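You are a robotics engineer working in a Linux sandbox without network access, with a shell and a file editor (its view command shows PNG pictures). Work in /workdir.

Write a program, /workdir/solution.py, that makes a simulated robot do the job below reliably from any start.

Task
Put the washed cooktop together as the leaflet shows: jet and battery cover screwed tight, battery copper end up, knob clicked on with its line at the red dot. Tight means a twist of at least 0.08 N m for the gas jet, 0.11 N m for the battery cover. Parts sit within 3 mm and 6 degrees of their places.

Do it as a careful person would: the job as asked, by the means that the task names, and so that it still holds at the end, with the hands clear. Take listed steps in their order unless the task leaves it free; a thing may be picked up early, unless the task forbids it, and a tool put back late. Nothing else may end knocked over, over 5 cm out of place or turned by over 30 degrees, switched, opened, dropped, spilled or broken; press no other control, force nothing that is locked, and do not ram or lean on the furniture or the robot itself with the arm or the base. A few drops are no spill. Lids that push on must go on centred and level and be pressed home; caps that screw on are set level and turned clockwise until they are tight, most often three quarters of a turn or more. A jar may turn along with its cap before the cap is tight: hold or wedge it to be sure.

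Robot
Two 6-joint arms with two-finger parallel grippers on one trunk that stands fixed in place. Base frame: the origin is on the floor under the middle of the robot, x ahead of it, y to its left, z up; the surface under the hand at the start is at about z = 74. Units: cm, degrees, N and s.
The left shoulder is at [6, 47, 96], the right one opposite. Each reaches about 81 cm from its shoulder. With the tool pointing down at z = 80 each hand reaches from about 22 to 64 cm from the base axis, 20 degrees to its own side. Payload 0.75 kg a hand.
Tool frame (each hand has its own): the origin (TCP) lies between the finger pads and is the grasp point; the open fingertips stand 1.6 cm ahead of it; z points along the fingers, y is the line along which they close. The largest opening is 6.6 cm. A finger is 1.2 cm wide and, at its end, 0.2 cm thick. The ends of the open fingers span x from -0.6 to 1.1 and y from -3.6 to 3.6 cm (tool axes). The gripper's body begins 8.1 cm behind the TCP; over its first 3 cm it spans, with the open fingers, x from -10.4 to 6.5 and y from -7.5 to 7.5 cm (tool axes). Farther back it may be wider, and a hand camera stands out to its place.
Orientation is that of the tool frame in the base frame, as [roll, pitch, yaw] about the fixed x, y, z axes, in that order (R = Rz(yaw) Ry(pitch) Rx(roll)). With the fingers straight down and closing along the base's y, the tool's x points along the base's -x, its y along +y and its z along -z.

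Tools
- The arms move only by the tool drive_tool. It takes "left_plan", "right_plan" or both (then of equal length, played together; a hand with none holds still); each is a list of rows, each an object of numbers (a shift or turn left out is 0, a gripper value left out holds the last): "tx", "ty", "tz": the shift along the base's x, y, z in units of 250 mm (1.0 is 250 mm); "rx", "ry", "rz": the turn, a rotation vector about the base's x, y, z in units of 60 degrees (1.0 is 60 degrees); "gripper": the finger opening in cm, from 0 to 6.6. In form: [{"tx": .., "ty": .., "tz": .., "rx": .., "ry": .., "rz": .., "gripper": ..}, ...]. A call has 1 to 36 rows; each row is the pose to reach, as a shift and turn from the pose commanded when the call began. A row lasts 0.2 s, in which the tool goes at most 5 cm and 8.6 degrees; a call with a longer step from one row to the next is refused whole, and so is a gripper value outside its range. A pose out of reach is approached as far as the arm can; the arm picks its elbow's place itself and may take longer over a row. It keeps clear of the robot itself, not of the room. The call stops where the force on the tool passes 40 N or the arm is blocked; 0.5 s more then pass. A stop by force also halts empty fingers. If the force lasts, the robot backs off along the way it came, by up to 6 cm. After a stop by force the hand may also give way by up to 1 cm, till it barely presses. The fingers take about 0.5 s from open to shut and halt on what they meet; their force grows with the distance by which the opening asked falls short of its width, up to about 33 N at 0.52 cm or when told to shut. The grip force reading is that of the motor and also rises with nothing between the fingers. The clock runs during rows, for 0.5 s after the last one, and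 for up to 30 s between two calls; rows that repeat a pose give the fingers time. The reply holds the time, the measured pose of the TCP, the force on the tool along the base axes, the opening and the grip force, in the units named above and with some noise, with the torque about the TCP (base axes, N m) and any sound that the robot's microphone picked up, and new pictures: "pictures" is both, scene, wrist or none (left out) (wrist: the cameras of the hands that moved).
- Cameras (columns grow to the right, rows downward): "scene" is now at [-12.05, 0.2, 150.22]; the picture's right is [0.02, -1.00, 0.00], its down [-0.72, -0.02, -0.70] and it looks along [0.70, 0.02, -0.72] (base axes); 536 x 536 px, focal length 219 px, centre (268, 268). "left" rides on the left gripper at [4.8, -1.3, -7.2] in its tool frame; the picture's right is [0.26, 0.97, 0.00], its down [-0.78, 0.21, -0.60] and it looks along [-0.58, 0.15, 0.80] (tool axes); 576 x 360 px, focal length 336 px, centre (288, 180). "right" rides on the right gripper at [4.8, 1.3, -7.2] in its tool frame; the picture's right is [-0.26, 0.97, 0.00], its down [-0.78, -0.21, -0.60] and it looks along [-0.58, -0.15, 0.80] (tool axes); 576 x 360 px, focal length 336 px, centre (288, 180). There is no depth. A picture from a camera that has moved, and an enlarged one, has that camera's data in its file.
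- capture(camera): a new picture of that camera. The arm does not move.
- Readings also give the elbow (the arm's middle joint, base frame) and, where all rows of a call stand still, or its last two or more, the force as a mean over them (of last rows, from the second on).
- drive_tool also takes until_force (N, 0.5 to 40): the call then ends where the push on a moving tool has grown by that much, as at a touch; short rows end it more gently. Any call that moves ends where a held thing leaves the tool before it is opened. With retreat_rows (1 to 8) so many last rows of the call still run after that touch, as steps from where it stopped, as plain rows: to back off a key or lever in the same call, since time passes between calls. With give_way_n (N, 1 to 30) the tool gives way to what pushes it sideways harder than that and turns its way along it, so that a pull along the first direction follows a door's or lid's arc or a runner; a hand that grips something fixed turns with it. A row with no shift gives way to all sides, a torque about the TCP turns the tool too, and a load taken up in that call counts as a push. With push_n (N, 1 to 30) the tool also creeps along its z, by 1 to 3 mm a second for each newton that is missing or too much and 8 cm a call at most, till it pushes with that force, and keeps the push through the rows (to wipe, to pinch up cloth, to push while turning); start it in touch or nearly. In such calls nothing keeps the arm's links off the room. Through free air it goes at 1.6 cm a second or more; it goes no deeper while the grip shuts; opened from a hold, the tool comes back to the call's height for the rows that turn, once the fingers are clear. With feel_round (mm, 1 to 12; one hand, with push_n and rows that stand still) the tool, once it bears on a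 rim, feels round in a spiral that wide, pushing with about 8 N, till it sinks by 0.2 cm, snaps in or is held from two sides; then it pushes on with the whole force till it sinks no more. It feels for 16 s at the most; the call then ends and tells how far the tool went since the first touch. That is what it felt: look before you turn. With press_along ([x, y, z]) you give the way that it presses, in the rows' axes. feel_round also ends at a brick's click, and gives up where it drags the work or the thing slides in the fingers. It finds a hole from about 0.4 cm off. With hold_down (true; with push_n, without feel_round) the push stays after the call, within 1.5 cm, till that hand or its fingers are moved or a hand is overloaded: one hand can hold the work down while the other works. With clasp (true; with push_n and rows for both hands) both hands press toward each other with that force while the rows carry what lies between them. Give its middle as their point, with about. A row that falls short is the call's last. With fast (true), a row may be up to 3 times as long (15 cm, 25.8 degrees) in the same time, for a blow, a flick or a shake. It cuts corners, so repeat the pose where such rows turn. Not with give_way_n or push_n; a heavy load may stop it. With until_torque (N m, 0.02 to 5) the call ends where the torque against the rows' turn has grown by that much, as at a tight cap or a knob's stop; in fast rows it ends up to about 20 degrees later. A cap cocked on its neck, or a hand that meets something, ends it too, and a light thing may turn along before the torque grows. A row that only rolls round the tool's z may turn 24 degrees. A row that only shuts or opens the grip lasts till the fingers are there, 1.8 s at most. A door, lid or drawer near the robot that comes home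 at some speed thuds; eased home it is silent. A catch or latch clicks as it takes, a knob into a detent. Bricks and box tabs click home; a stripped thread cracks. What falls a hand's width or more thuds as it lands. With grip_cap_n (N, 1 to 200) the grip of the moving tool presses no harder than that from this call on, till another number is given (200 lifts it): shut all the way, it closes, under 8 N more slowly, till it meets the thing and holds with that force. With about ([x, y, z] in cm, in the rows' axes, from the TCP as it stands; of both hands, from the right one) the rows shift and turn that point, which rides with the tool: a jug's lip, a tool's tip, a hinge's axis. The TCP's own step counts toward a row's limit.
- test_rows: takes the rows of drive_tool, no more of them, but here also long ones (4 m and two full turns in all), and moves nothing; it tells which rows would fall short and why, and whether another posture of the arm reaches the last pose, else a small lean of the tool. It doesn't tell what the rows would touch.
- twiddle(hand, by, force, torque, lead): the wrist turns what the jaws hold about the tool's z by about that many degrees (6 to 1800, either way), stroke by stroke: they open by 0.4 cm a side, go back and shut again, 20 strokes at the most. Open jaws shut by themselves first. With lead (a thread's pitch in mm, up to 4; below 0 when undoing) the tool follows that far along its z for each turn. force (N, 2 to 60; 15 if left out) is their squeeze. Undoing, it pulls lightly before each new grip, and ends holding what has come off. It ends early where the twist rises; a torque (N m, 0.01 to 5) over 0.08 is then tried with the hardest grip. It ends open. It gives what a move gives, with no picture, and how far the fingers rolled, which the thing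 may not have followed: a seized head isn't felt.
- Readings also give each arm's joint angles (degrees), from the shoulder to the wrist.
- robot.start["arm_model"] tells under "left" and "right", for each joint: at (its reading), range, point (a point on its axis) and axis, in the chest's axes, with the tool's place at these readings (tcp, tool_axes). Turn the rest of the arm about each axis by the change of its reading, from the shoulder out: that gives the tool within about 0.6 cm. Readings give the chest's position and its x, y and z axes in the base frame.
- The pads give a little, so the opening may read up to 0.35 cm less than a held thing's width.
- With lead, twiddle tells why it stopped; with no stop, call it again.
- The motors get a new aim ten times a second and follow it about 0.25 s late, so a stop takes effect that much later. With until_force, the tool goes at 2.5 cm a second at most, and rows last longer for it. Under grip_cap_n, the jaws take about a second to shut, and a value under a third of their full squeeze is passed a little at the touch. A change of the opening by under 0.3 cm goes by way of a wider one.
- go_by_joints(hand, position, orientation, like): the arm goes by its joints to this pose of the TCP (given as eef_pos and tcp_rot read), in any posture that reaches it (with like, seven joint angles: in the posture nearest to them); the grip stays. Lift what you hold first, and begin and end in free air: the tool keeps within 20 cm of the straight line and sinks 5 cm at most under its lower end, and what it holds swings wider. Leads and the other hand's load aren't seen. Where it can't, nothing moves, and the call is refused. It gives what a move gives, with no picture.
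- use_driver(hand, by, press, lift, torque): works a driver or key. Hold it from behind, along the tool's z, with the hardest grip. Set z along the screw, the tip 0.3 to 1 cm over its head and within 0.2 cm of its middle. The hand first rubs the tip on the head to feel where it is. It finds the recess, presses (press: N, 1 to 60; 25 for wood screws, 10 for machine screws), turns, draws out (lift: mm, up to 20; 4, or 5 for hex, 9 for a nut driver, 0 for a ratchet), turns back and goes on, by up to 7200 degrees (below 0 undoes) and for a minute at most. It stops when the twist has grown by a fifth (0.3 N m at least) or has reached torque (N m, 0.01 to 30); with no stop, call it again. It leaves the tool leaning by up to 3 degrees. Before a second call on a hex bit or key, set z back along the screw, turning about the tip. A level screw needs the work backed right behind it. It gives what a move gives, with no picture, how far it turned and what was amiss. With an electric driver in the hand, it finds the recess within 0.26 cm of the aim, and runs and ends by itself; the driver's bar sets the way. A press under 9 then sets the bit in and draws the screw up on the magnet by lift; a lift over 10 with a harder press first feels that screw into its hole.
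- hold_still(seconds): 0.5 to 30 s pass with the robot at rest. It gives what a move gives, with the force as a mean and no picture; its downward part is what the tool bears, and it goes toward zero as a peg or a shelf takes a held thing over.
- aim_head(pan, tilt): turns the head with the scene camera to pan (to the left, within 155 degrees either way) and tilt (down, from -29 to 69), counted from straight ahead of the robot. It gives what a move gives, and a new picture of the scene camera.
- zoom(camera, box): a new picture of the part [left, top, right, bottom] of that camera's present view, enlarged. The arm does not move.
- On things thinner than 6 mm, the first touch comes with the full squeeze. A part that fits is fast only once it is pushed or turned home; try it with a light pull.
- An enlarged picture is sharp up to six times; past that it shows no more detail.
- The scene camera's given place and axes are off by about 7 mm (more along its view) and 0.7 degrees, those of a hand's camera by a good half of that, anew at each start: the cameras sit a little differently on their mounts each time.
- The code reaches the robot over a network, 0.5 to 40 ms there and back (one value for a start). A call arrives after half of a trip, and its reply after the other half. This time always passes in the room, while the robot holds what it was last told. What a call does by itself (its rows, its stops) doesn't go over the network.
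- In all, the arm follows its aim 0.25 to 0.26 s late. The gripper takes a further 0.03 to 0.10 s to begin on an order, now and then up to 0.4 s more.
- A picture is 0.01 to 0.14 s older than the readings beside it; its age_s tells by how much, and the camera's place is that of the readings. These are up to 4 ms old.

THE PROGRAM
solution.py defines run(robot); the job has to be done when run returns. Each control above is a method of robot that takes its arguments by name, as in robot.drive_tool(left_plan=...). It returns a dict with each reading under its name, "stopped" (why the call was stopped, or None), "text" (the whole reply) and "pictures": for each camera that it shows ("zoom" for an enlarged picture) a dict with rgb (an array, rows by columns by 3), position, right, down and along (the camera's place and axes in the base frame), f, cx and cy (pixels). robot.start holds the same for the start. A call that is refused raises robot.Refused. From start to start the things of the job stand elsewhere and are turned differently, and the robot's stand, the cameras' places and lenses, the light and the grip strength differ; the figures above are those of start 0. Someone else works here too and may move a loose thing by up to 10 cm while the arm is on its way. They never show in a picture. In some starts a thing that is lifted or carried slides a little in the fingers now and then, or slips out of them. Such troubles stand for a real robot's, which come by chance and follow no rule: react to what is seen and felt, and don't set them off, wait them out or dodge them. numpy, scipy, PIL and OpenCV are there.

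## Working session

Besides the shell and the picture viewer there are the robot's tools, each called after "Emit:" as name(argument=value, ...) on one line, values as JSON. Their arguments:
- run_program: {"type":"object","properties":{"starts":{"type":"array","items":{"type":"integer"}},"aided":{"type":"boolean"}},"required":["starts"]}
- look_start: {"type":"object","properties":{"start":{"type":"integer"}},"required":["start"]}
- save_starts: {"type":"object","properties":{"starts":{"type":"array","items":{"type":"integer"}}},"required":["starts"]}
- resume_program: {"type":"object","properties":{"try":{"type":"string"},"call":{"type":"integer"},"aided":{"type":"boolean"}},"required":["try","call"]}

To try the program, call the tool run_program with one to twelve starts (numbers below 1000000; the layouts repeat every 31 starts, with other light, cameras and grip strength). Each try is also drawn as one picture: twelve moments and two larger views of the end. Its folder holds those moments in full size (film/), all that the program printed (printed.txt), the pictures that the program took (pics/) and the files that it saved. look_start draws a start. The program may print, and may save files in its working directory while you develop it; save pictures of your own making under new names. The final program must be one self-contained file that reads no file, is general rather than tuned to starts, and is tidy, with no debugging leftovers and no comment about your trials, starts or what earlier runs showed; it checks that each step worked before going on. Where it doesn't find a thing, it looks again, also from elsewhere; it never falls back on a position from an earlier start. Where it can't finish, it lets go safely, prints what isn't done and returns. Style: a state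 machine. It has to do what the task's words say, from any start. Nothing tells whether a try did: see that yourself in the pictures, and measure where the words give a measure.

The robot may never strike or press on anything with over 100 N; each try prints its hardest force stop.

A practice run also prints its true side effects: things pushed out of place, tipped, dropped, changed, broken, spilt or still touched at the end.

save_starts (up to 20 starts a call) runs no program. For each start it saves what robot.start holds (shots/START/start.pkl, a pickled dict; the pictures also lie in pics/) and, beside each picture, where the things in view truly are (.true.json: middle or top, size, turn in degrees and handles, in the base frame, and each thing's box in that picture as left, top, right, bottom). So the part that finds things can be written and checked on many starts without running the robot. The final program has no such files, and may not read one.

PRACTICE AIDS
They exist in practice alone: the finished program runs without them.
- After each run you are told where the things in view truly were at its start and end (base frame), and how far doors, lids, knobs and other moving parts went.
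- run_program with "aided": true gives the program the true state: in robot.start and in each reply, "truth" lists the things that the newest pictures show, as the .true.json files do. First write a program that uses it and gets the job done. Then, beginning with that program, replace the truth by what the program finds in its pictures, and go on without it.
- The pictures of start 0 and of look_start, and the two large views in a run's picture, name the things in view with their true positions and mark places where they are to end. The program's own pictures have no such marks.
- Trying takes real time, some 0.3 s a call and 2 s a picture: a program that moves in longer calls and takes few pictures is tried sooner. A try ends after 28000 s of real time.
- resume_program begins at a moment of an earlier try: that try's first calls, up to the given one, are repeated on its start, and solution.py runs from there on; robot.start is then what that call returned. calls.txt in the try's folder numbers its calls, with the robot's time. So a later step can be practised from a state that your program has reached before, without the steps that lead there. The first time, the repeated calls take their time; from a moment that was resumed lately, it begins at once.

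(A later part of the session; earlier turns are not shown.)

```bash
cd /workdir && cat src/i_job.py
```

```text
# ---------------------------------------------------------------- looking from a hand

def vantage(arm, thing, others, views):
    """A posture from which an arm sees a thing well, and from another side than some views do."""
    points, ranked = thing.probes[::len(thing.probes) // 40 + 1], []
    rays = [unit(thing.centre - view.eye) for view in views]
    for way in product((-60, -30, 0, 30, 60), (-25, -10, 5, 20, 35, 50), (0, -60, 60), (19, 25, 31)):
        T = viewpoint(arm, thing.centre, *way)
        cost = strain(arm, T)
        if cost < np.inf:
            q, eye = arm.joints_for(T), (T @ arm.mount)[:3, 3]
            apart = min([norm(np.cross(ray, unit(thing.centre - eye))) for ray in rays], default=0)
            trip = norm((q - arm.q) * JOINT_SWEEP)
            steep = max(unit(eye - thing.centre)[2] - 0.5, 0) if views else 0
            ranked.append((0.2 * cost + way[3] / 90 + trip / 300 + steep - min(apart, 0.8), q, eye))
    fixed, moving, best = Space([thing, *others]), Space(arm.rig.other(arm).whole()), (np.inf, None)
    for cost, q, eye in sorted(ranked, key=lambda entry: entry[0]):
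        if cost < best[0]:
            cost += 1.5 * hidden(eye, points, others + moving.things).mean()
        if cost < best[0]:
            bodies = arm.fingers(arm.tool_at(q)) + arm.body(q)[:2]
            if all(fixed.gap(body, 3) > 2.5 and moving.gap(body, 6) > 5.5 for body in bodies):
                best = (cost, q)
    return best[1]


def in_hand(views, part, tool, others):
    """A held part as the views show it, where it may have slid or swung between the fingers."""
    pinch = tool @ shift(PAD_MIDDLE, 0, 0.8)
    spread = (0.4, 0.15, 0.4, 4, 8, 3)
    found, score = confirm(views, part, others, (0.6, 0.2, 0.6), spread, pinch)
    if score < CLEAR:
        swung = [part.at(pinch @ turn(1, angle) @ inverse(pinch) @ part.pose) for angle in steps(48, 6)]
        second = snap(views, swung, others, (1.5, 0.25, 1.5), spread, pinch, 0.25)
        return second if second[1] > score + 0.04 else (found, score)
    return found, score


def misplacement(part, place):
    """How far a part is from a place: sideways, upwards, and by what angle."""
    place = uprighted(part.pose, place) if part.shape.round else place
    error = difference(part.pose, place)
    return norm(error[:2]), error[2], norm(error[3:])


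# ---------------------------------------------------------------- the job

PATIENCE = 9        # how many troubles one step may have


class Screwing:
    """How far a part has been screwed on, and what the hand has felt in doing so."""

    def __init__(self, step):
        self.step, self.turns = step, 0.0
        self.stops = 0                          # strokes in a row that the twist has stopped
        self.running, self.bearing = [], []     # torques read before and after the thread's end

    @property
    def early(self):
        """Whether so much thread is left that a stop is likely to come from the arm's friction."""
        return self.turns < 0.85 * self.step.turns

    @property
    def limit(self):
        """The torque at which the next stroke is to stop."""
        return 1.85 * self.step.twist + 0.03 * self.stops * self.early

    def note(self, angle, torque, stopped):
        self.turns += angle / 360
        self.stops = self.stops + 1 if stopped else 0
        if not stopped and self.early:
            self.running.append(torque)
        if not stopped and self.turns > self.step.turns:
            self.bearing.append(torque)

    @property
    def tight(self):
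        """Whether the twist stops the hand again and again, or is high while the fingers slip."""
        if self.stops >= (4 if self.early else 2):
            return True
        if len(self.bearing) < 4 or not self.running:
            return False
        return np.mean(self.bearing[-4:]) - np.median(self.running) > 1.25 * self.step.twist

    @property
    def over(self):
        return self.tight or self.turns > self.step.turns + 3


class State(Enum):
    CALIBRATE = auto()
    SURVEY = auto()
    CHOOSE = auto()
    PICK = auto()
    CARRY = auto()
    HAND_OVER = auto()
    PUT_DOWN = auto()
    ALIGN = auto()
    INSERT = auto()
    CLICK = auto()
    START_THREAD = auto()
    TIGHTEN = auto()
    CHECK = auto()
    RECOVER = auto()
    FINISH = auto()


class Job:
    """The state machine. Each state is the method of its name, and returns the next state."""

    def __init__(self, robot):
        self.rig = Rig(robot)
        picture = robot.start["pictures"]["scene"]
        self.head, self.head_steel = given_place(picture), None
        self.head_lens = {key: picture[key] for key in ("f", "cx", "cy")}
        self.scene, self.planner, self.meeting = None, None, None
        self.todo = list(STEPS)
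        self.part = None        # the part of the present step, where it stands
        self.berth = None       # the arm, hold and pose of the grasp in progress
        self.load = None        # the held part, in the tool's frame
        self.seated = False     # whether the part is on its seat, so that it is not to be lifted
        self.clicked = False
        self.screwing = None
        self.troubles = 0

    def run(self):
        state = State.CALIBRATE
        while state:
            try:
                state = getattr(self, state.name.lower())()
            except Trouble as trouble:
                print(f"{state.name.lower()}: {trouble}")
                self.troubles += 1
                state = State.RECOVER if self.troubles < PATIENCE + 4 else None
        if self.todo:
            print("Not done:", ", ".join(step.name for step in self.todo))

    @property
    def step(self):
        return self.todo[0]

    @property
    def arm(self):
        return self.berth.arm

    @property
    def free_arm(self):
        return self.rig.other(self.arm)

    @property
    def held(self):
        return self.load.at(self.arm.tool @ self.load.pose)

    def goal(self, height):
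        """The pose that the held part is to have at a height over its place."""
        place = self.scene.place_of(self.step) @ shift(z=height)
        return uprighted(self.held.pose, place) if self.step.shape.round else place

    # ------------------------------------------------------------ moving

    def go(self, arm, q, opening=None):
        carrying = self.load and arm is self.arm
        things = self.scene.things + self.rig.other(arm).whole()
        if not carrying and (self.load or self.seated):
            things.append(self.held if self.load else self.part)
        width = max(arm.opening, opening or 0)
        arm.travel(Space(things).route(arm, q, width, self.load if carrying else None), opening)

    def park(self, *arms):
        for arm in arms:
            if not arm.is_parked:
                self.go(arm, arm.parked)

    def approach(self, berth):
        """Brings the open hand to where it begins to close in."""
        arm, back = berth.arm, pose(at=berth.away * BACK_OFF) @ berth.tool
        self.go(arm, arm.joints_for(back), berth.hold.opening)
        arm.settle(back, within=0.2)

    def close_in(self, berth):
        """Takes the open hand the rest of the way and shuts it; if that fails, it backs off."""
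        arm = berth.arm
        try:
            arm.settle(pose(at=berth.away * (BACK_OFF - 0.3)) @ berth.tool, within=0.2)
            if arm.advance(berth.tool, away=berth.away) > 0.3:
                raise Trouble(f"the fingers meet something on their way to the {self.step.name}")
            arm.settle(berth.tool, within=0.12)
            self.grasp(berth)
        except Trouble:
            self.back_off(berth)
            raise

    def grasp(self, berth):
        berth.arm.grip(0)
        if not berth.gripping:
            raise Trouble(f"the fingers did not get the {self.step.name}")

    def back_off(self, berth):
        arm = berth.arm
        arm.follow([arm.q])
        arm.grip(berth.hold.opening)
        arm.slide(pose(at=berth.away * (BACK_OFF + 0.5)) @ arm.tool)

    def release(self):
        """Opens the hand and backs away; the part stays where it is."""
        self.part, self.load = self.held, None
        self.back_off(self.berth)

    def stroke(self):
        """Turns the held part clockwise, opens and comes back. The first stroke also presses."""
        arm, first = self.arm, self.screwing.turns == 0
        if first:
            arm.advance(self.goal(-0.5), self.load.pose)
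        start, axis = arm.tool, self.held.pose[:3, 3]
        stopped = arm.swing(axis, -self.berth.stroke, pushing=first, until_torque=self.screwing.limit)
        angle = difference(start, arm.tool)[5]
        self.screwing.note(angle, arm.reading("ft_torque")[2], stopped and "torque" in stopped)
        arm.follow([arm.q])
        arm.grip(self.berth.hold.opening)
        arm.swing(axis, angle)
        if stopped and "torque" not in stopped:
            raise Trouble(f"the {arm.side} arm was stopped: {stopped}")

    def on_thread(self, berth):
        """A screwing berth at the part that is on its thread, wherever the cooktop now stands."""
        place = self.scene.place_of(self.step) @ shift(z=self.step.let_go / 2)
        return replace(berth, tool=place @ turn(2, berth.spin) @ berth.hold.tool)

    # ------------------------------------------------------------ looking

    def head_view(self, target, radius):
        return self.rig.look("scene", self.head_lens, lambda: self.head, self.head_steel, target, radius)

    def follow_cooktop(self, *others):
        if self.scene.find_cooktop(self.head_view(self.scene.cooktop.centre, 26), others):
            self.planner = Planner(self.rig, self.scene, self.step)

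    def watch(self, arm, thing, views, radius):
        """Adds a view of a thing by a free hand, which goes to where it sees well, if it can."""
        q = vantage(arm, thing, self.scene.without(thing), views)
        if q is not None:
            self.go(arm, q)
            views.append(arm.look(thing.centre, radius))

    def second_looks(self, part, count):
        """Views of a part by both hands, set right by the cooktop; the free one moves `count` times."""
        radius, views, tools, arm = part.shape.radius + 3, [self.arm.look()], [], self.free_arm
        for _ in range(count or int(arm.is_parked)):
            self.watch(arm, part, views, radius)
            tools += [self.arm.tool] * (len(views) - 1 - len(tools))
        if tools:
            views[0] = self.arm.look()
        else:
            views.append(arm.look(part.centre, radius))
        for view in views:
            register(view, self.scene.cooktop, self.scene.fitted + [part], part.centre)
        for view, tool in zip(views[1:], tools if self.load else []):
            view.carry(self.arm.tool @ inverse(tool))
        return views

    def measure_load(self, views):
        """Learns from some views how the part sits in the hand."""
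        part, score = in_hand(views, self.held, self.arm.tool, self.scene.things)
        if score < FAINT or not self.berth.gripping:
            raise Trouble(f"the {self.step.name} is not to be seen in the hand")
        place = uprighted(self.held.pose, part.pose) if part.shape.round else part.pose
        self.load = part.at(inverse(self.arm.tool) @ place)
        self.berth = replace(self.berth, hold=replace(self.berth.hold, tool=inverse(self.load.pose)))

    def measure_seat(self, looks):
        """How far the part that was let go is from its place: sideways, upwards and by what angle."""
        left, place = self.part, self.scene.place_of(self.step)
        place = uprighted(left.pose, place) if left.shape.round else place
        part, score = snap(self.second_looks(left, looks), [left, left.at(place)], self.scene.things,
                           (0.3, 0.3, 0.6), (0.3, 0.3, 0.4, 4, 4, 4), step=0.15)
        if score < FAINT:
            return np.inf, np.inf, np.inf
        self.part = part
        return misplacement(part, place)

    def missing(self):
        shapes = [step.shape for step in self.todo]
        for part in self.scene.loose:
            if part.shape in shapes:
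                shapes.remove(part.shape)
        return shapes

    # ------------------------------------------------------------ states

    def calibrate(self):
        """Finds the cooktop, and learns each arm's errors by looking at it from many postures."""
        for arm in self.rig.arms:
            arm.travel([arm.parked])
        view = self.head_view(np.array([48, -2, 81]), 26)
        fit = find_on_level(view, COOKTOP, shift(50, 0, TABLE_TOP + PLATE_HEIGHT), (16, 14), steps(9, 3))
        self.scene, sightings = Scene(fit.pose), []
        raised = np.array([0, -7, 0, 0, 0, 0])
        for arm in self.rig.arms:
            colours = []
            for way in CALIBRATION_VIEWS:
                q = arm.joints_for(viewpoint(arm, apply(self.scene.cooktop.pose, [-6, 0, 0]), *way))
                if not allowed(q):
                    continue
                arm.travel([arm.q + raised, q + raised, q])
                seen = arm.look()
                found = line_up(seen, self.scene.cooktop, 10 if len(colours) < 3 else 5, (3, 3, 3, 5, 5, 5))
                if found.agreement > 0.6:
                    weights = np.linalg.cholesky(found.information + 1e-6 * np.eye(6)).T
                    sightings.append(Sighting(arm, arm.q, inverse(seen.place) @ found.pose, weights))
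                    colours.append(plate_colour(seen, found.pose))
                    self.scene = Scene(calibrate(self.rig.arms, sightings, fit.pose)[0])
            arm.travel([arm.q + raised, arm.parked])
            if len(colours) < 4:
                raise Trouble(f"the {arm.side} hand does not find the cooktop")
            arm.steel = np.median(colours, 0)
        found = line_up(view, self.scene.cooktop, 2.5, np.ones(6))
        self.head = self.scene.cooktop.pose @ inverse(found.pose) @ self.head
        self.head_steel = plate_colour(view, found.pose)
        return State.SURVEY

    def survey(self):
        """Finds all loose parts: with the head, then with the hands, then in any position."""
        scene = self.scene
        self.park(*self.rig.arms)
        wide, *views = [self.head_view(apply(scene.cooktop.pose, (x, y, -6)), radius) for x, y, radius in
                        ((5, 0, 70), (-4, 34, 28), (-7, -35, 24), (14, -34, 24), (0, 0, 26))]
        known, scene.loose = scene.loose, []
        scene.find_cooktop(views[3])
        scene.find_furniture(wide, *views[:2])
        scene.find_expected(views, known + scene.racked)
        scene.find_parts(views, self.missing())
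        groups = [views]
        for (x, y), arm in product(((-6, 24), (-6, 42), (12, 42), (12, 24)), self.rig.arms[::-1]):
            if self.missing():
                spot = Thing(GUARD, scene.cooktop.pose @ shift(x, y * arm.outward, 3 - PLATE_HEIGHT))
                looks = [wide]
                self.watch(arm, spot, looks, None)
                groups.append(looks[1:])
                scene.find_parts(looks[1:], self.missing())
        for least, views in product((CLEAR, LIKELY), groups):
            scene.find_parts(views, self.missing(), True, least)
        return State.CHOOSE

    def choose(self):
        """Takes the part for the next step that is easiest to fetch, and looks at it closely."""
        if not self.todo:
            return State.FINISH
        scene = self.scene
        parts = [part for part in scene.loose if part.shape is self.step.shape]
        if not parts:
            raise Trouble(f"the {self.step.name} is not to be seen")
        self.planner = Planner(self.rig, scene, self.step)
        part = min(parts, key=lambda part: self.planner.fetching(part)[0]) if parts[1:] else parts[0]
        arm, views = self.rig.left if part.centre[1] > 0 else self.rig.right, []
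        self.park(self.rig.other(arm))
        for _ in range(2):
            self.watch(arm, part, views, part.shape.radius + 3)
        self.part, score = scene.look_closer(views or [self.head_view(part.centre, 12)], part)
        if score < LIKELY:
            scene.loose.remove(part)
            scene.mistaken.append(part)
            raise Trouble(f"the {self.step.name} is not where it was")
        scene.loose[scene.loose.index(part)] = self.part
        berth = self.planner.fetching(self.part)[1]
        if not berth:
            raise Trouble(f"there is no way to take hold of the {self.step.name}")
        self.berth = berth
        return State.PICK

    def pick(self):
        """Looks whether the part is still there, takes it and lifts it."""
        part, arm = self.part, self.arm
        self.park(self.free_arm)
        self.approach(self.berth)
        seen, score = confirm([arm.look()], part, self.scene.without(part), (0.6, 0.6, 0), JUST_SEEN)
        if score < FAINT:
            raise Trouble(f"the {self.step.name} is not where it was")
        place = uprighted(part.pose, seen.pose) if part.shape.round else seen.pose
        self.close_in(replace(self.berth, tool=place @ inverse(part.pose) @ self.berth.tool))
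        self.scene.loose.remove(part)
        self.load = Thing(part.shape, inverse(self.berth.hold.tool))
        arm.slide(shift(z=self.scene.rise_for(part) + 0.5) @ arm.tool, 0.5)
        return State.CARRY

    def carry(self):
        """Takes the held part to over its place, or to a change of hold."""
        self.follow_cooktop(self.held)
        placing = self.planner.placing(self.arm, self.berth.hold)
        if not placing or placing.cost > self.planner.endings[0].cost + HAND_OVER + 1.5:
            self.meeting = self.planner.passing([replace(self.berth, cost=0)])
            if self.meeting and (not placing or self.meeting.cost < placing.cost):
                return State.HAND_OVER
        if not placing:
            return State.PUT_DOWN
        self.berth = placing
        self.park(self.free_arm)
        over = shift(z=self.step.hover - self.step.let_go) @ placing.tool
        self.go(self.arm, self.arm.joints_for(shift(z=1.8) @ over))
        self.arm.settle(shift(z=0.6) @ over, within=0.3)
        return State.ALIGN

    def hand_over(self):
        """Passes the held part to the other hand."""
        giving, taking = self.meeting.giving, self.meeting.taking
        self.park(taking.arm)
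        self.go(giving.arm, giving.arm.joints_for(giving.tool))
        giving.arm.settle(giving.tool, within=0.3)
        self.measure_load(self.second_looks(self.held, 2))
        planned = taking.tool @ inverse(taking.hold.tool)
        for move in (self.approach, self.close_in):
            part = self.held
            place = uprighted(planned, part.pose) if part.shape.round else part.pose
            move(replace(taking, tool=place @ taking.hold.tool))
        giving.arm.grip(giving.hold.opening)
        self.berth, self.load = taking, Thing(part.shape, inverse(taking.hold.tool))
        giving.arm.slide(giving.arm.tool @ shift(z=-6))
        return State.CARRY

    def put_down(self):
        """Sets the held part down in a free place, to take it anew or to leave it there."""
        _, part, berth = self.planner.putting_down(self.arm, self.berth.hold)
        if not part:
            _, part, berth = self.planner.putting_down(self.arm, self.berth.hold, useful=False)
        if not part:
            raise Trouble(f"there is no place to put the {self.step.name} down")
        self.berth, arm = berth, self.arm
        self.park(self.free_arm)
        self.go(arm, arm.joints_for(shift(z=3) @ berth.tool))
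        if self.troubles < PATIENCE:
            self.measure_load([arm.look()])
        place = uprighted(self.held.pose, part.pose) if part.shape.round else part.pose
        arm.settle(shift(z=1.5) @ place, self.load.pose, 0.2)
        arm.advance(shift(z=-0.1) @ place, self.load.pose)
        self.release()
        self.scene.loose.append(self.part)
        return State.CHOOSE if self.troubles < PATIENCE else State.FINISH

    def align(self):
        """Measures where the held part is over its place, and sets it straight."""
        for looks in (2, 0, 0):
            self.measure_load(self.second_looks(self.held, looks))
            aside, _, angle = misplacement(self.held, self.goal(0))
            q = self.arm.joints_for(self.goal(self.step.let_go) @ self.berth.hold.tool)
            if not allowed(q) or self.planner.space.room(self.arm, q, self.berth.hold.opening) < 0.4:
                raise Trouble(f"the {self.step.name} has shifted in the hand")
            self.arm.settle(self.goal(self.step.hover), self.load.pose, 0.08)
            if aside < 0.4 and angle < 3:
                break
        return State.INSERT

    def insert(self):
        """Lowers the held part on to its seat."""
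        step, arm = self.step, self.arm
        self.rig.sounds.clear()
        mouth = step.entry - step.let_go
        if arm.advance(self.goal(step.let_go), self.load.pose, UP, mouth, step.slack) > step.slack:
            raise Trouble(f"the {step.name} does not go in")
        self.seated, self.clicked, self.screwing = True, False, Screwing(step)
        return {None: State.CHECK, "click": State.CLICK, "screw": State.START_THREAD}[step.fastening]

    def click(self):
        """Presses the part down till it is heard to snap on."""
        for _ in range(6):
            if "snap" not in self.rig.sounds:
                self.arm.nudge(np.r_[-0.25 * UP, 0, 0, 0], self.load.pose, pushing=True)
        self.clicked = "snap" in self.rig.sounds
        return State.CHECK

    def start_thread(self):
        """Presses the part lightly on its thread and gives it a first turn."""
        self.park(self.free_arm)
        self.stroke()
        return State.CHECK

    def tighten(self):
        """Turns the part clockwise, stroke by stroke, till it is felt to be tight."""
        berth = self.berth = self.on_thread(self.planner.endings[0])
        self.park(self.free_arm)
        self.approach(berth)
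        self.close_in(berth)
        self.load = Thing(self.step.shape, inverse(berth.hold.tool))
        self.stroke()
        while not self.screwing.over:
            self.follow_cooktop(self.held)
            self.arm.settle(self.on_thread(berth).tool, within=0.15)
            self.grasp(berth)
            self.stroke()
        if not self.screwing.tight:
            print(f"The {self.step.name} could not be felt to be tight.")
        return State.CHECK

    def check(self):
        """Lets go, and measures whether the part sits in its place."""
        scene, step = self.scene, self.step
        if self.load:
            self.release()
        self.follow_cooktop(self.part)
        screw = step.fastening == "screw"
        started = screw and not self.screwing.over
        highest = step.let_go + 0.2 if started else 0.12 if screw else 0.2
        for looks in (0, 2):
            aside, above, angle = self.measure_seat(looks)
            sits = aside < 0.25 and above < highest and angle < 5
            if sits:
                break
        if sits and started:
            return State.TIGHTEN
        if sits and (self.clicked or step.fastening != "click"):
            scene.fitted.append(self.part)
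            self.todo.pop(0)
            self.seated, self.troubles = False, 0
            for arm in self.rig.arms:
                arm.shunned.clear()
            return State.CHOOSE
        if screw and aside < 0.45 and above < step.let_go + 0.2:
            self.screwing, self.troubles = Screwing(step), self.troubles + 3
            return State.TIGHTEN if self.troubles < PATIENCE else State.FINISH
        self.seated = False
        scene.loose.append(self.part)
        raise Trouble(f"the {step.name} does not sit right")

    def recover(self):
        """Goes on after a trouble, by where the part of the present step is."""
        giving_up = self.troubles >= PATIENCE
        for arm in self.rig.arms:
            arm.shunned.append(arm.tool)
        if self.seated and not giving_up:
            return State.CHECK
        if self.load and self.seated:
            self.release()
        if self.load and self.berth.gripping:
            self.arm.slide(shift(z=self.step.hover - self.step.let_go) @ self.arm.tool, 0.4)
            return State.PUT_DOWN if giving_up or self.troubles == 5 else State.CARRY
        self.load = None
        if giving_up:
            return State.FINISH
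        return State.CALIBRATE if self.head_steel is None else State.SURVEY

    def finish(self):
        """Takes both hands clear."""
        self.park(*self.rig.arms)


def run(robot):
    Job(robot).run()
```

```bash
cd /workdir && cat src/a_math.py src/b_shapes.py src/c_models.py
```

```text
"""Puts the single-burner cooktop together as its leaflet shows.

Lengths are in cm and angles in degrees. A pose is a 4x4 matrix in the base frame.
"""
import re
from dataclasses import dataclass, replace
from enum import Enum, auto
from functools import cached_property, lru_cache
from itertools import product

import cv2
import numpy as np
from scipy.optimize import least_squares
from scipy.spatial import ConvexHull
from scipy.spatial.transform import Rotation

UP = np.array([0.0, 0.0, 1.0])


# ---------------------------------------------------------------- poses

def pose(rotation=None, at=(0, 0, 0)):
    T = np.eye(4)
    if rotation is not None:
        T[:3, :3] = rotation
    T[:3, 3] = at
    return T


def shift(x=0.0, y=0.0, z=0.0):
    return pose(at=(x, y, z))


def turn(axis, degrees):
    """A turn about the x, y or z axis (0, 1 or 2)."""
    i, j = (axis + 1) % 3, (axis + 2) % 3
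    c, s = np.cos(np.radians(degrees)), np.sin(np.radians(degrees))
    T = np.eye(4)
    T[i, i], T[i, j], T[j, i], T[j, j] = c, -s, s, c
    return T


def inverse(T):
    return pose(T[:3, :3].T, -T[:3, :3].T @ T[:3, 3])


def apply(T, points):
    return np.asarray(points, float) @ T[:3, :3].T + T[:3, 3]


def from_twist(x):
    """The pose for a shift and a rotation vector."""
    return pose(Rotation.from_rotvec(x[3:], degrees=True).as_matrix(), x[:3])


def to_twist(T):
    return np.r_[T[:3, 3], Rotation.from_matrix(T[:3, :3]).as_rotvec(degrees=True)]


def difference(a, b):
    """The shift and turn, along the base's axes, that lead from pose b to pose a."""
    return to_twist(pose(a[:3, :3] @ b[:3, :3].T, a[:3, 3] - b[:3, 3]))


def displaced(T, x):
    """T shifted and turned about its own origin, along the base's axes."""
    return pose(from_twist(x)[:3, :3] @ T[:3, :3], T[:3, 3] + x[:3])


def norm(v):
    return np.linalg.norm(v, axis=-1)


def unit(v):
    return v / np.maximum(norm(v), 1e-12)[..., None]


def heading(v):
    return np.degrees(np.arctan2(v[1], v[0]))


def tilt(T):
    return np.degrees(np.arccos(np.clip(T[2, 2], -1, 1)))


def leaning(azimuth, lean):
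    """The tool pointing down, its fingertips swung out by `lean` towards `azimuth`."""
    return turn(2, azimuth) @ turn(1, 180 - lean)


def corners(xs, ys, zs):
    return np.array(list(product(xs, ys, zs)), float)


def steps(reach, step):
    """Even steps from -reach to reach, with zero among them."""
    count = int(np.ceil(reach / step - 1e-9))
    return np.linspace(-reach, reach, 2 * count + 1)


def uprighted(T, like):
    """The pose `like`, turned about its own z to where it is nearest to T."""
    M = inverse(like) @ T
    return like @ turn(2, heading([M[0, 0] + M[1, 1], M[1, 0] - M[0, 1]]))


# ---------------------------------------------------------------- shapes

class Swept:
    """A solid: a profile of (radius, height) corners swept round the z axis or a rectangle."""

    def __init__(self, colour, profile, at=np.eye(4), sides=32, core=(0, 0)):
        self.colour, self.back, self.square = colour, inverse(at), sides == 4
        self.profile, self.core = np.array(profile, float), np.array(core, float)
        angles = (np.arange(sides) + 0.5) * 2 * np.pi / sides
        rays = np.c_[np.cos(angles), np.sin(angles)]
        rays = np.sign(rays) if self.square else rays * (1 + 3.3 / sides ** 2)
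        rings = [np.c_[np.sign(rays) * core + max(r, 1e-4) * rays, np.full(sides, z)]
                 for r, z in profile]
        self.vertices = apply(at, np.concatenate(rings))
        a = np.arange(len(self.vertices)).reshape(-1, sides)
        b, d = np.roll(a, -1, 1), np.roll(a, -1, 0)
        c = np.roll(b, -1, 0)
        self.faces = np.concatenate([np.stack(f, -1).reshape(-1, 3) for f in ((a, b, c), (a, c, d))])

    def distance(self, points):
        p = apply(self.back, points)
        beyond = np.abs(p[:, :2]) - self.core
        radius = beyond.max(1) if self.square else norm(np.maximum(beyond, 0))
        to = np.c_[radius + 1e-6, p[:, 2]][:, None] - self.profile
        side = np.roll(self.profile, -1, 0) - self.profile
        along = np.clip((to * side).sum(2) / (side * side).sum(1), 0, 1)
        gap = norm(to - along[..., None] * side).min(1)
        spans = (to[..., 1] < 0) != (to[..., 1] < side[:, 1])
        left = (side[:, 0] * to[..., 1] - side[:, 1] * to[..., 0]) * side[:, 1] > 0
        return np.where((spans & left).sum(1) % 2 == 1, -gap, gap)


class Hull:
    """The convex solid that some points span."""

    def __init__(self, colour, points):
        hull = ConvexHull(points)
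        self.colour, self.vertices, self.planes = colour, hull.points, hull.equations
        a, b, c = self.vertices[hull.simplices.T]
        outward = (np.cross(b - a, c - a) * self.planes[:, :3]).sum(1) > 0
        self.faces = np.where(outward[:, None], hull.simplices, hull.simplices[:, ::-1])

    def distance(self, points):
        return (points @ self.planes[:, :3].T + self.planes[:, 3]).max(1)


def block(colour, xs, ys, zs):
    return Hull(colour, corners(xs, ys, zs))


def rod(colour, radius, bottom, top, at=np.eye(4), sides=32):
    return Swept(colour, [(0, bottom), (radius, bottom), (radius, top), (0, top)], at, sides)


def tube(colour, inner, outer, bottom, top, at=np.eye(4), sides=32, core=(0, 0)):
    profile = [(inner, bottom), (outer, bottom), (outer, top), (inner, top)]
    return Swept(colour, profile, at, sides, core)


class Shape:
    """Solids joined into one body, as a mesh to match with pictures and as a volume to avoid."""

    def __init__(self, *solids):
        self.solids = solids
        self.vertices = np.concatenate([s.vertices for s in solids])
        firsts = np.cumsum([0] + [len(s.vertices) for s in solids])
        self.faces = np.concatenate([s.faces + first for s, first in zip(solids, firsts)])
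        self.colours = np.concatenate([[s.colour] * len(s.faces) for s in solids])
        a, b, c = self.vertices[self.faces.T]
        self.areas, self.normals = norm(np.cross(b - a, c - a)) / 2, unit(np.cross(b - a, c - a))
        self.triangles = self.vertices[self.faces[self.areas > 1e-3]]
        self.boxes = np.array([[s.vertices.min(0), s.vertices.max(0)] for s in solids])
        self.centre = (self.vertices.min(0) + self.vertices.max(0)) / 2
        self.radius = norm(self.vertices - self.centre).max()

    @cached_property
    def edges(self):
        """The two ends and the two faces of each edge, and whether it is sharp."""
        ends = np.sort(self.faces[:, [0, 1, 1, 2, 2, 0]].reshape(-1, 2))
        order = np.lexsort(ends.T)
        ends, faces = ends[order[::2]], (order // 3).reshape(-1, 2)
        flatness = (self.normals[faces[:, 0]] * self.normals[faces[:, 1]]).sum(1)
        keep = (flatness < 0.99999) & (norm(np.subtract(*self.vertices[ends.T])) > 2e-3)
        return self.vertices[ends[keep]], faces[keep], flatness[keep] < 0.88

    @cached_property
    def skin(self):
        """Points spread over the surface, more densely on rare colours, and the face of each."""
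        count = np.arange(400) + 0.5
        shares = self.areas / np.array([self.areas[self.colours == c].sum() for c in self.colours]) ** 0.4
        faces = np.searchsorted(np.cumsum(shares), count / len(count) * shares.sum())
        u, v = np.sqrt(count * 0.7549 % 1)[:, None], (count * 0.5698 % 1)[:, None]
        a, b, c = self.vertices[self.faces[faces].T]
        return a * (1 - u) + b * u * (1 - v) + c * u * v, faces

    @cached_property
    def probes(self):
        """Surface points that stand for the body in tests for room."""
        points = np.r_[self.vertices, self.skin[0]]
        cells = np.round(points / max(self.radius / 7, 0.3))
        return points[np.unique(cells, axis=0, return_index=True)[1]]

    @cached_property
    def round(self):
        return all(isinstance(s, Swept) and not s.core.any() for s in self.solids)

    @cached_property
    def rests(self):
        """The poses in which the body can lie on the level z = 0, but for a turn about z."""
        weight = self.vertices[self.faces].mean(1).T @ self.areas / self.areas.sum()
        planes, rests = ConvexHull(self.vertices).equations, [np.eye(4)]
        heights = -planes[:, 3] - planes[:, :3] @ weight
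        for plane, height in sorted(zip(planes, heights), key=lambda pair: pair[1]):
            down, apart = plane[:3], np.arccos(np.clip(planes[:, :3] @ plane[:3], -1, 1))
            if heights[apart < np.radians(14)].min() < height - 0.01:
                continue
            if (planes @ np.r_[weight + height * down, 1]).max() > 1e-4:
                continue
            if self.round:
                down = np.array([norm(down[:2]), 0, down[2]])
            if all(rest[2, :3] @ down > -0.95 for rest in rests):
                turned = Rotation.align_vectors([-UP], [down])[0].as_matrix()
                rests.append(pose(turned, (0, 0, -plane[3])))
        return rests

    def distance(self, points, far):
        """How far each point is outside the body; `far` stands for anything farther."""
        gaps = np.full(len(points), float(far))
        for solid, (low, high) in zip(self.solids, self.boxes):
            near = ((points > low - far) & (points < high + far)).all(1)
            if near.any():
                gaps[near] = np.minimum(gaps[near], solid.distance(points[near]))
        return gaps


@dataclass(eq=False, frozen=True)
class Thing:
    shape: Shape
    pose: np.ndarray

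    @cached_property
    def centre(self):
        return apply(self.pose, self.shape.centre)

    @cached_property
    def probes(self):
        return apply(self.pose, self.shape.probes)

    def at(self, T):
        return Thing(self.shape, T)


def gaps_to(things, points, far=2.5):
    """How far each point is from the nearest of the things, up to `far`."""
    gaps = np.full(len(points), float(far))
    for thing in things:
        near = norm(points - thing.centre) < thing.shape.radius + far
        if near.any():
            inside = apply(inverse(thing.pose), points[near])
            gaps[near] = np.minimum(gaps[near], thing.shape.distance(inside, far))
    return gaps


def hidden(eye, points, things):
    """Which of the points the things hide from the eye."""
    lengths, blocked = norm(points - eye), np.zeros(len(points), bool)
    for thing in things:
        back = inverse(thing.pose)
        rays, origin = unit(points - eye) @ back[:3, :3].T, apply(back, eye)
        to = thing.shape.centre - origin
        passing = norm(to - np.clip(rays @ to, 0, lengths)[:, None] * rays)
        near = np.flatnonzero((passing < thing.shape.radius) & ~blocked)
        if not len(near):
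            continue
        a, b, c = (thing.shape.triangles - origin).transpose(1, 0, 2)
        normal = np.cross(b - a, c - a)
        depth = (normal * a).sum(1)
        a, b, c, normal, depth = (v[depth < 0] for v in (a, b, c, normal, depth))
        rays = rays[near]
        i, j = np.nonzero((rays @ np.cross(a, b).T <= 0) & (rays @ np.cross(b, c).T <= 0))
        inside = (rays[i] * np.cross(c, a)[j]).sum(1) <= 0
        before = depth[j] > (rays[i] * normal[j]).sum(1) * (lengths[near[i]] - 0.04)
        blocked[near[i[inside & before]]] = True
    return blocked


# ---------------------------------------------------------------- the things of the job

TABLE_TOP, TRAY_FLOOR, PLATE_HEIGHT = 74.0, 0.4, 6.8

# The cooktop's frame lies on its plate, in the middle of the burner, with x towards the back.
STEM, RED_DOT, WELL = shift(-14, -6.8), shift(-11.2, -6.8), shift(-14.3, 7.2)
SOCKETS = [turn(2, 72 * k) @ shift(9.4) @ turn(2, 180) for k in range(5)]
COOKTOP = Shape(
    block("grey", (-18.5, 11.5), (-12.5, 12.5), (-2.8, 0)),
    Swept("white", [(2.12, 0.01), (2.62, 0.01), (2.62, 0.7), (2.24, 0.7), (2.12, 0.58)]),
    rod("brass", 0.3, 0.01, 0.8, sides=12),
    rod("brass", 0.3, 0.01, 1.35, STEM, sides=12),
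    rod("red", 0.35, 0, 0.012, RED_DOT, sides=12),
    tube("dark", 0.8, 1.05, 0.01, 1.0, WELL),
    *[tube("dark", 0.62, 0.92, 0.01, 1.8, at, sides=4, core=(0.3, 0)) for at in SOCKETS])
COOKTOP_FOOT = Shape(block("red", (-17.5, 10.5), (-11.5, 11.5), (-PLATE_HEIGHT, -2.8)))

# Each part's frame lies in the middle of its foot, with z up when it is in its place.
JET = Shape(Swept("brass", [(0, 0), (0.89, 0), (0.89, 1.6), (0.3, 2.0), (0, 2.0)], sides=24))
GUARD = Shape(Swept("dark", [(2.76, 0), (6.8, 0), (7.2, 1.7), (7.0, 1.7), (6.6, 0.2), (2.76, 0.2)],
                    sides=48))
CUP = Shape(Swept("white", [(1.3, 0), (2.02, 0), (2.02, 2.3), (2.9, 2.3), (2.9, 3.2), (2.02, 3.2),
                            (2.02, 3.68), (1.9, 3.8), (1.42, 3.8), (1.3, 3.68)]))
RING = Shape(tube("brass", 2.13, 2.9, 0, 1.4))
CROWN = Shape(Swept("brass", [(0.6, 0), (1.15, 0), (1.15, 0.8), (1.7, 0.8), (1.7, 3.0), (0.6, 3.0)]))
CAP = Shape(Swept("dark", [(0, 0), (0.48, 0), (0.48, 0.7), (1.9, 0.7), (1.9, 1.6), (1.1, 1.74),
                           (0, 1.8)]))
SUPPORT = Shape(
    block("dark", (-0.78, 0.78), (-0.5, 0.5), (0, 8.4)),
    Hull("dark", np.r_[corners([0.78], (-0.5, 0.5), (6.2, 8.4)),
                       corners([5.4], (-0.5, 0.5), (7.5, 8.3))]))
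BATTERY = Shape(rod("blue", 0.7, 0, 3.3, sides=24), rod("copper", 0.7, 3.3, 4.88, sides=24),
                rod("grey", 0.27, 4.88, 5.0, sides=12))
KNOB = Shape(rod("dark", 2.1, 0, 0.8), rod("dark", 0.72, 0.81, 1.55, sides=16),
             block("dark", (-1.96, 1.96), (-0.55, 0.55), (0.81, 2.78)),
             block("white", (0.6, 1.85), (-0.16, 0.16), (2.781, 2.795)))
COVER = Shape(Swept("dark", [(0, 0), (1.48, 0), (1.48, 2.46), (1.34, 2.6), (0, 2.6)]))

TRAY_RIM = Swept("cream", [(1.7, 0), (2.1, 0), (2.3, 1.6), (2.0, 1.6), (1.7, TRAY_FLOOR)],
                 core=(13.7, 13.2))
TRAY_BOTTOM = Hull("cream", [(*corner[:2] * 1.01, z) for corner in TRAY_RIM.vertices[:32]
                             for z in (0.01, TRAY_FLOOR)])
RACK_SLOTS = [shift(-10.5 + 6 * (k % 3), 4.5 - 13 * (k // 3), TRAY_FLOOR) @ turn(2, 90)
              for k in range(5)]
TRAY = Shape(TRAY_RIM, TRAY_BOTTOM)
RACK_TRAY = Shape(TRAY_RIM, TRAY_BOTTOM,
                  tube("grey", 0.85, 1.3, TRAY_FLOOR, 2.3, shift(2.4, -8.4), sides=16),
                  tube("grey", 0.6, 1.25, TRAY_FLOOR, 1.5, shift(9.6, 9.0), sides=16),
                  *[tube("grey", 0.62, 0.92, 0, 3.0, at, sides=4, core=(0.3, 0)) for at in RACK_SLOTS])
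LEAFLET = Shape(Hull("paper", np.r_[corners((0, 0.3), (-21.2, 21.2), [0]),
                                    corners((15.6, 15.9), (-21.2, 21.2), [25.8])]))
TABLE = Shape(block("wood", (15, 130), (-100, 100), (-5, 0)))
TABLE_EDGE = Shape(block("wood", (-35, 35), (0, 3), (-0.01, 0)))
WALL = Shape(block("grey", (-90, 70), (-10, 0), (0, 90)))


# ---------------------------------------------------------------- the robot's own shape

def finger_section(z, opening, side):
    """The four corners of a finger at a place along the tool's z."""
    part = (1.6 - z) / 5.8
    xs = (-0.133 - 2.07 * part, 0.856 + 1.16 * part)
    ys = np.array([0.573 * part, 0.165 + 2.57 * part]) + opening / 2
    return corners(xs, side * ys, [z])


@lru_cache(maxsize=None)
def finger_shape(opening):
    return Shape(*[Hull("dark", np.r_[finger_section(1.6, opening, side),
                                      finger_section(-4.2, opening, side)]) for side in (-1, 1)])


@lru_cache(maxsize=None)
def knuckle_shape(opening):
    ys = np.array([0.3, 3.0]) + opening / 2
    return Shape(*[Hull("dark", np.r_[finger_section(-3.4, opening, side),
                                      corners((-2.8, 2.8), side * ys, (-5.4, -8.1))])
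                   for side in (-1, 1)])


@lru_cache(maxsize=None)
def palm_shape(camera_side):
    """The gripper's rail and motor, the hand camera, and the bracket opposite to it."""
    return Shape(block("dark", (-3.1, 3.1), (-7.5, 7.5), (-11, -8.1)),
                 block("dark", (-3.2, 3.2), (-3.2, 3.2), (-22, -11)),
                 block("dark", (4.2, 6.6), np.array([-1.2, 1.2]) + 1.4 * camera_side, (-9.4, -7.3)),
                 block("dark", (-10.4, -3), (-2.3, 2.3), (-15, -9.3)))


LINK = Shape(rod("dark", 4.5, -2, 32, sides=8))
TRUNK = Shape(block("dark", (-30, 19), (-62, 62), (60, 83.5)),
              *[rod("dark", 9, 83, 101, shift(6, y), sides=12) for y in (-47, 47)])


# ---------------------------------------------------------------- the leaflet's steps

@dataclass(eq=False)
class Step:
    name: str
    shape: Shape
    place: np.ndarray       # on the cooktop
    entry: float            # the height over its place at which the part meets what takes it
    fastening: str = None
    let_go: float = 0.1     # the height over its place down to which the fingers lower it
    slack: float = 0.3      # how much higher it may stick
    twist: float = 0.0      # the torque (N m) at which it counts as tight
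    turns: float = 0.0      # how many turns its thread has

    @property
    def hover(self):
        return self.entry + 0.7


STEPS = [
    Step("gas jet", JET, shift(), 0.8, "screw", let_go=0.3, twist=0.08, turns=3),
    Step("drip guard", GUARD, shift(), 1.8),
    Step("burner cup", CUP, shift(), 1.8),
    Step("flame ring", RING, shift(z=3.2), 0.6),
    Step("burner crown", CROWN, shift(z=3.0), 1.6),
    Step("burner cap", CAP, shift(z=5.3), 0.7),
    *[Step(f"pan support {k + 1}", SUPPORT, SOCKETS[k], 1.8) for k in (0, 1, 4, 2, 3)],
    Step("battery", BATTERY, WELL @ shift(z=-2.8), 3.8, let_go=0.6),
    Step("knob", KNOB, STEM, 1.35, "click", slack=0.5),
    Step("battery cover", COVER, WELL @ shift(z=0.1), 2.2, "screw", let_go=0.4, twist=0.11, turns=2),
]
```

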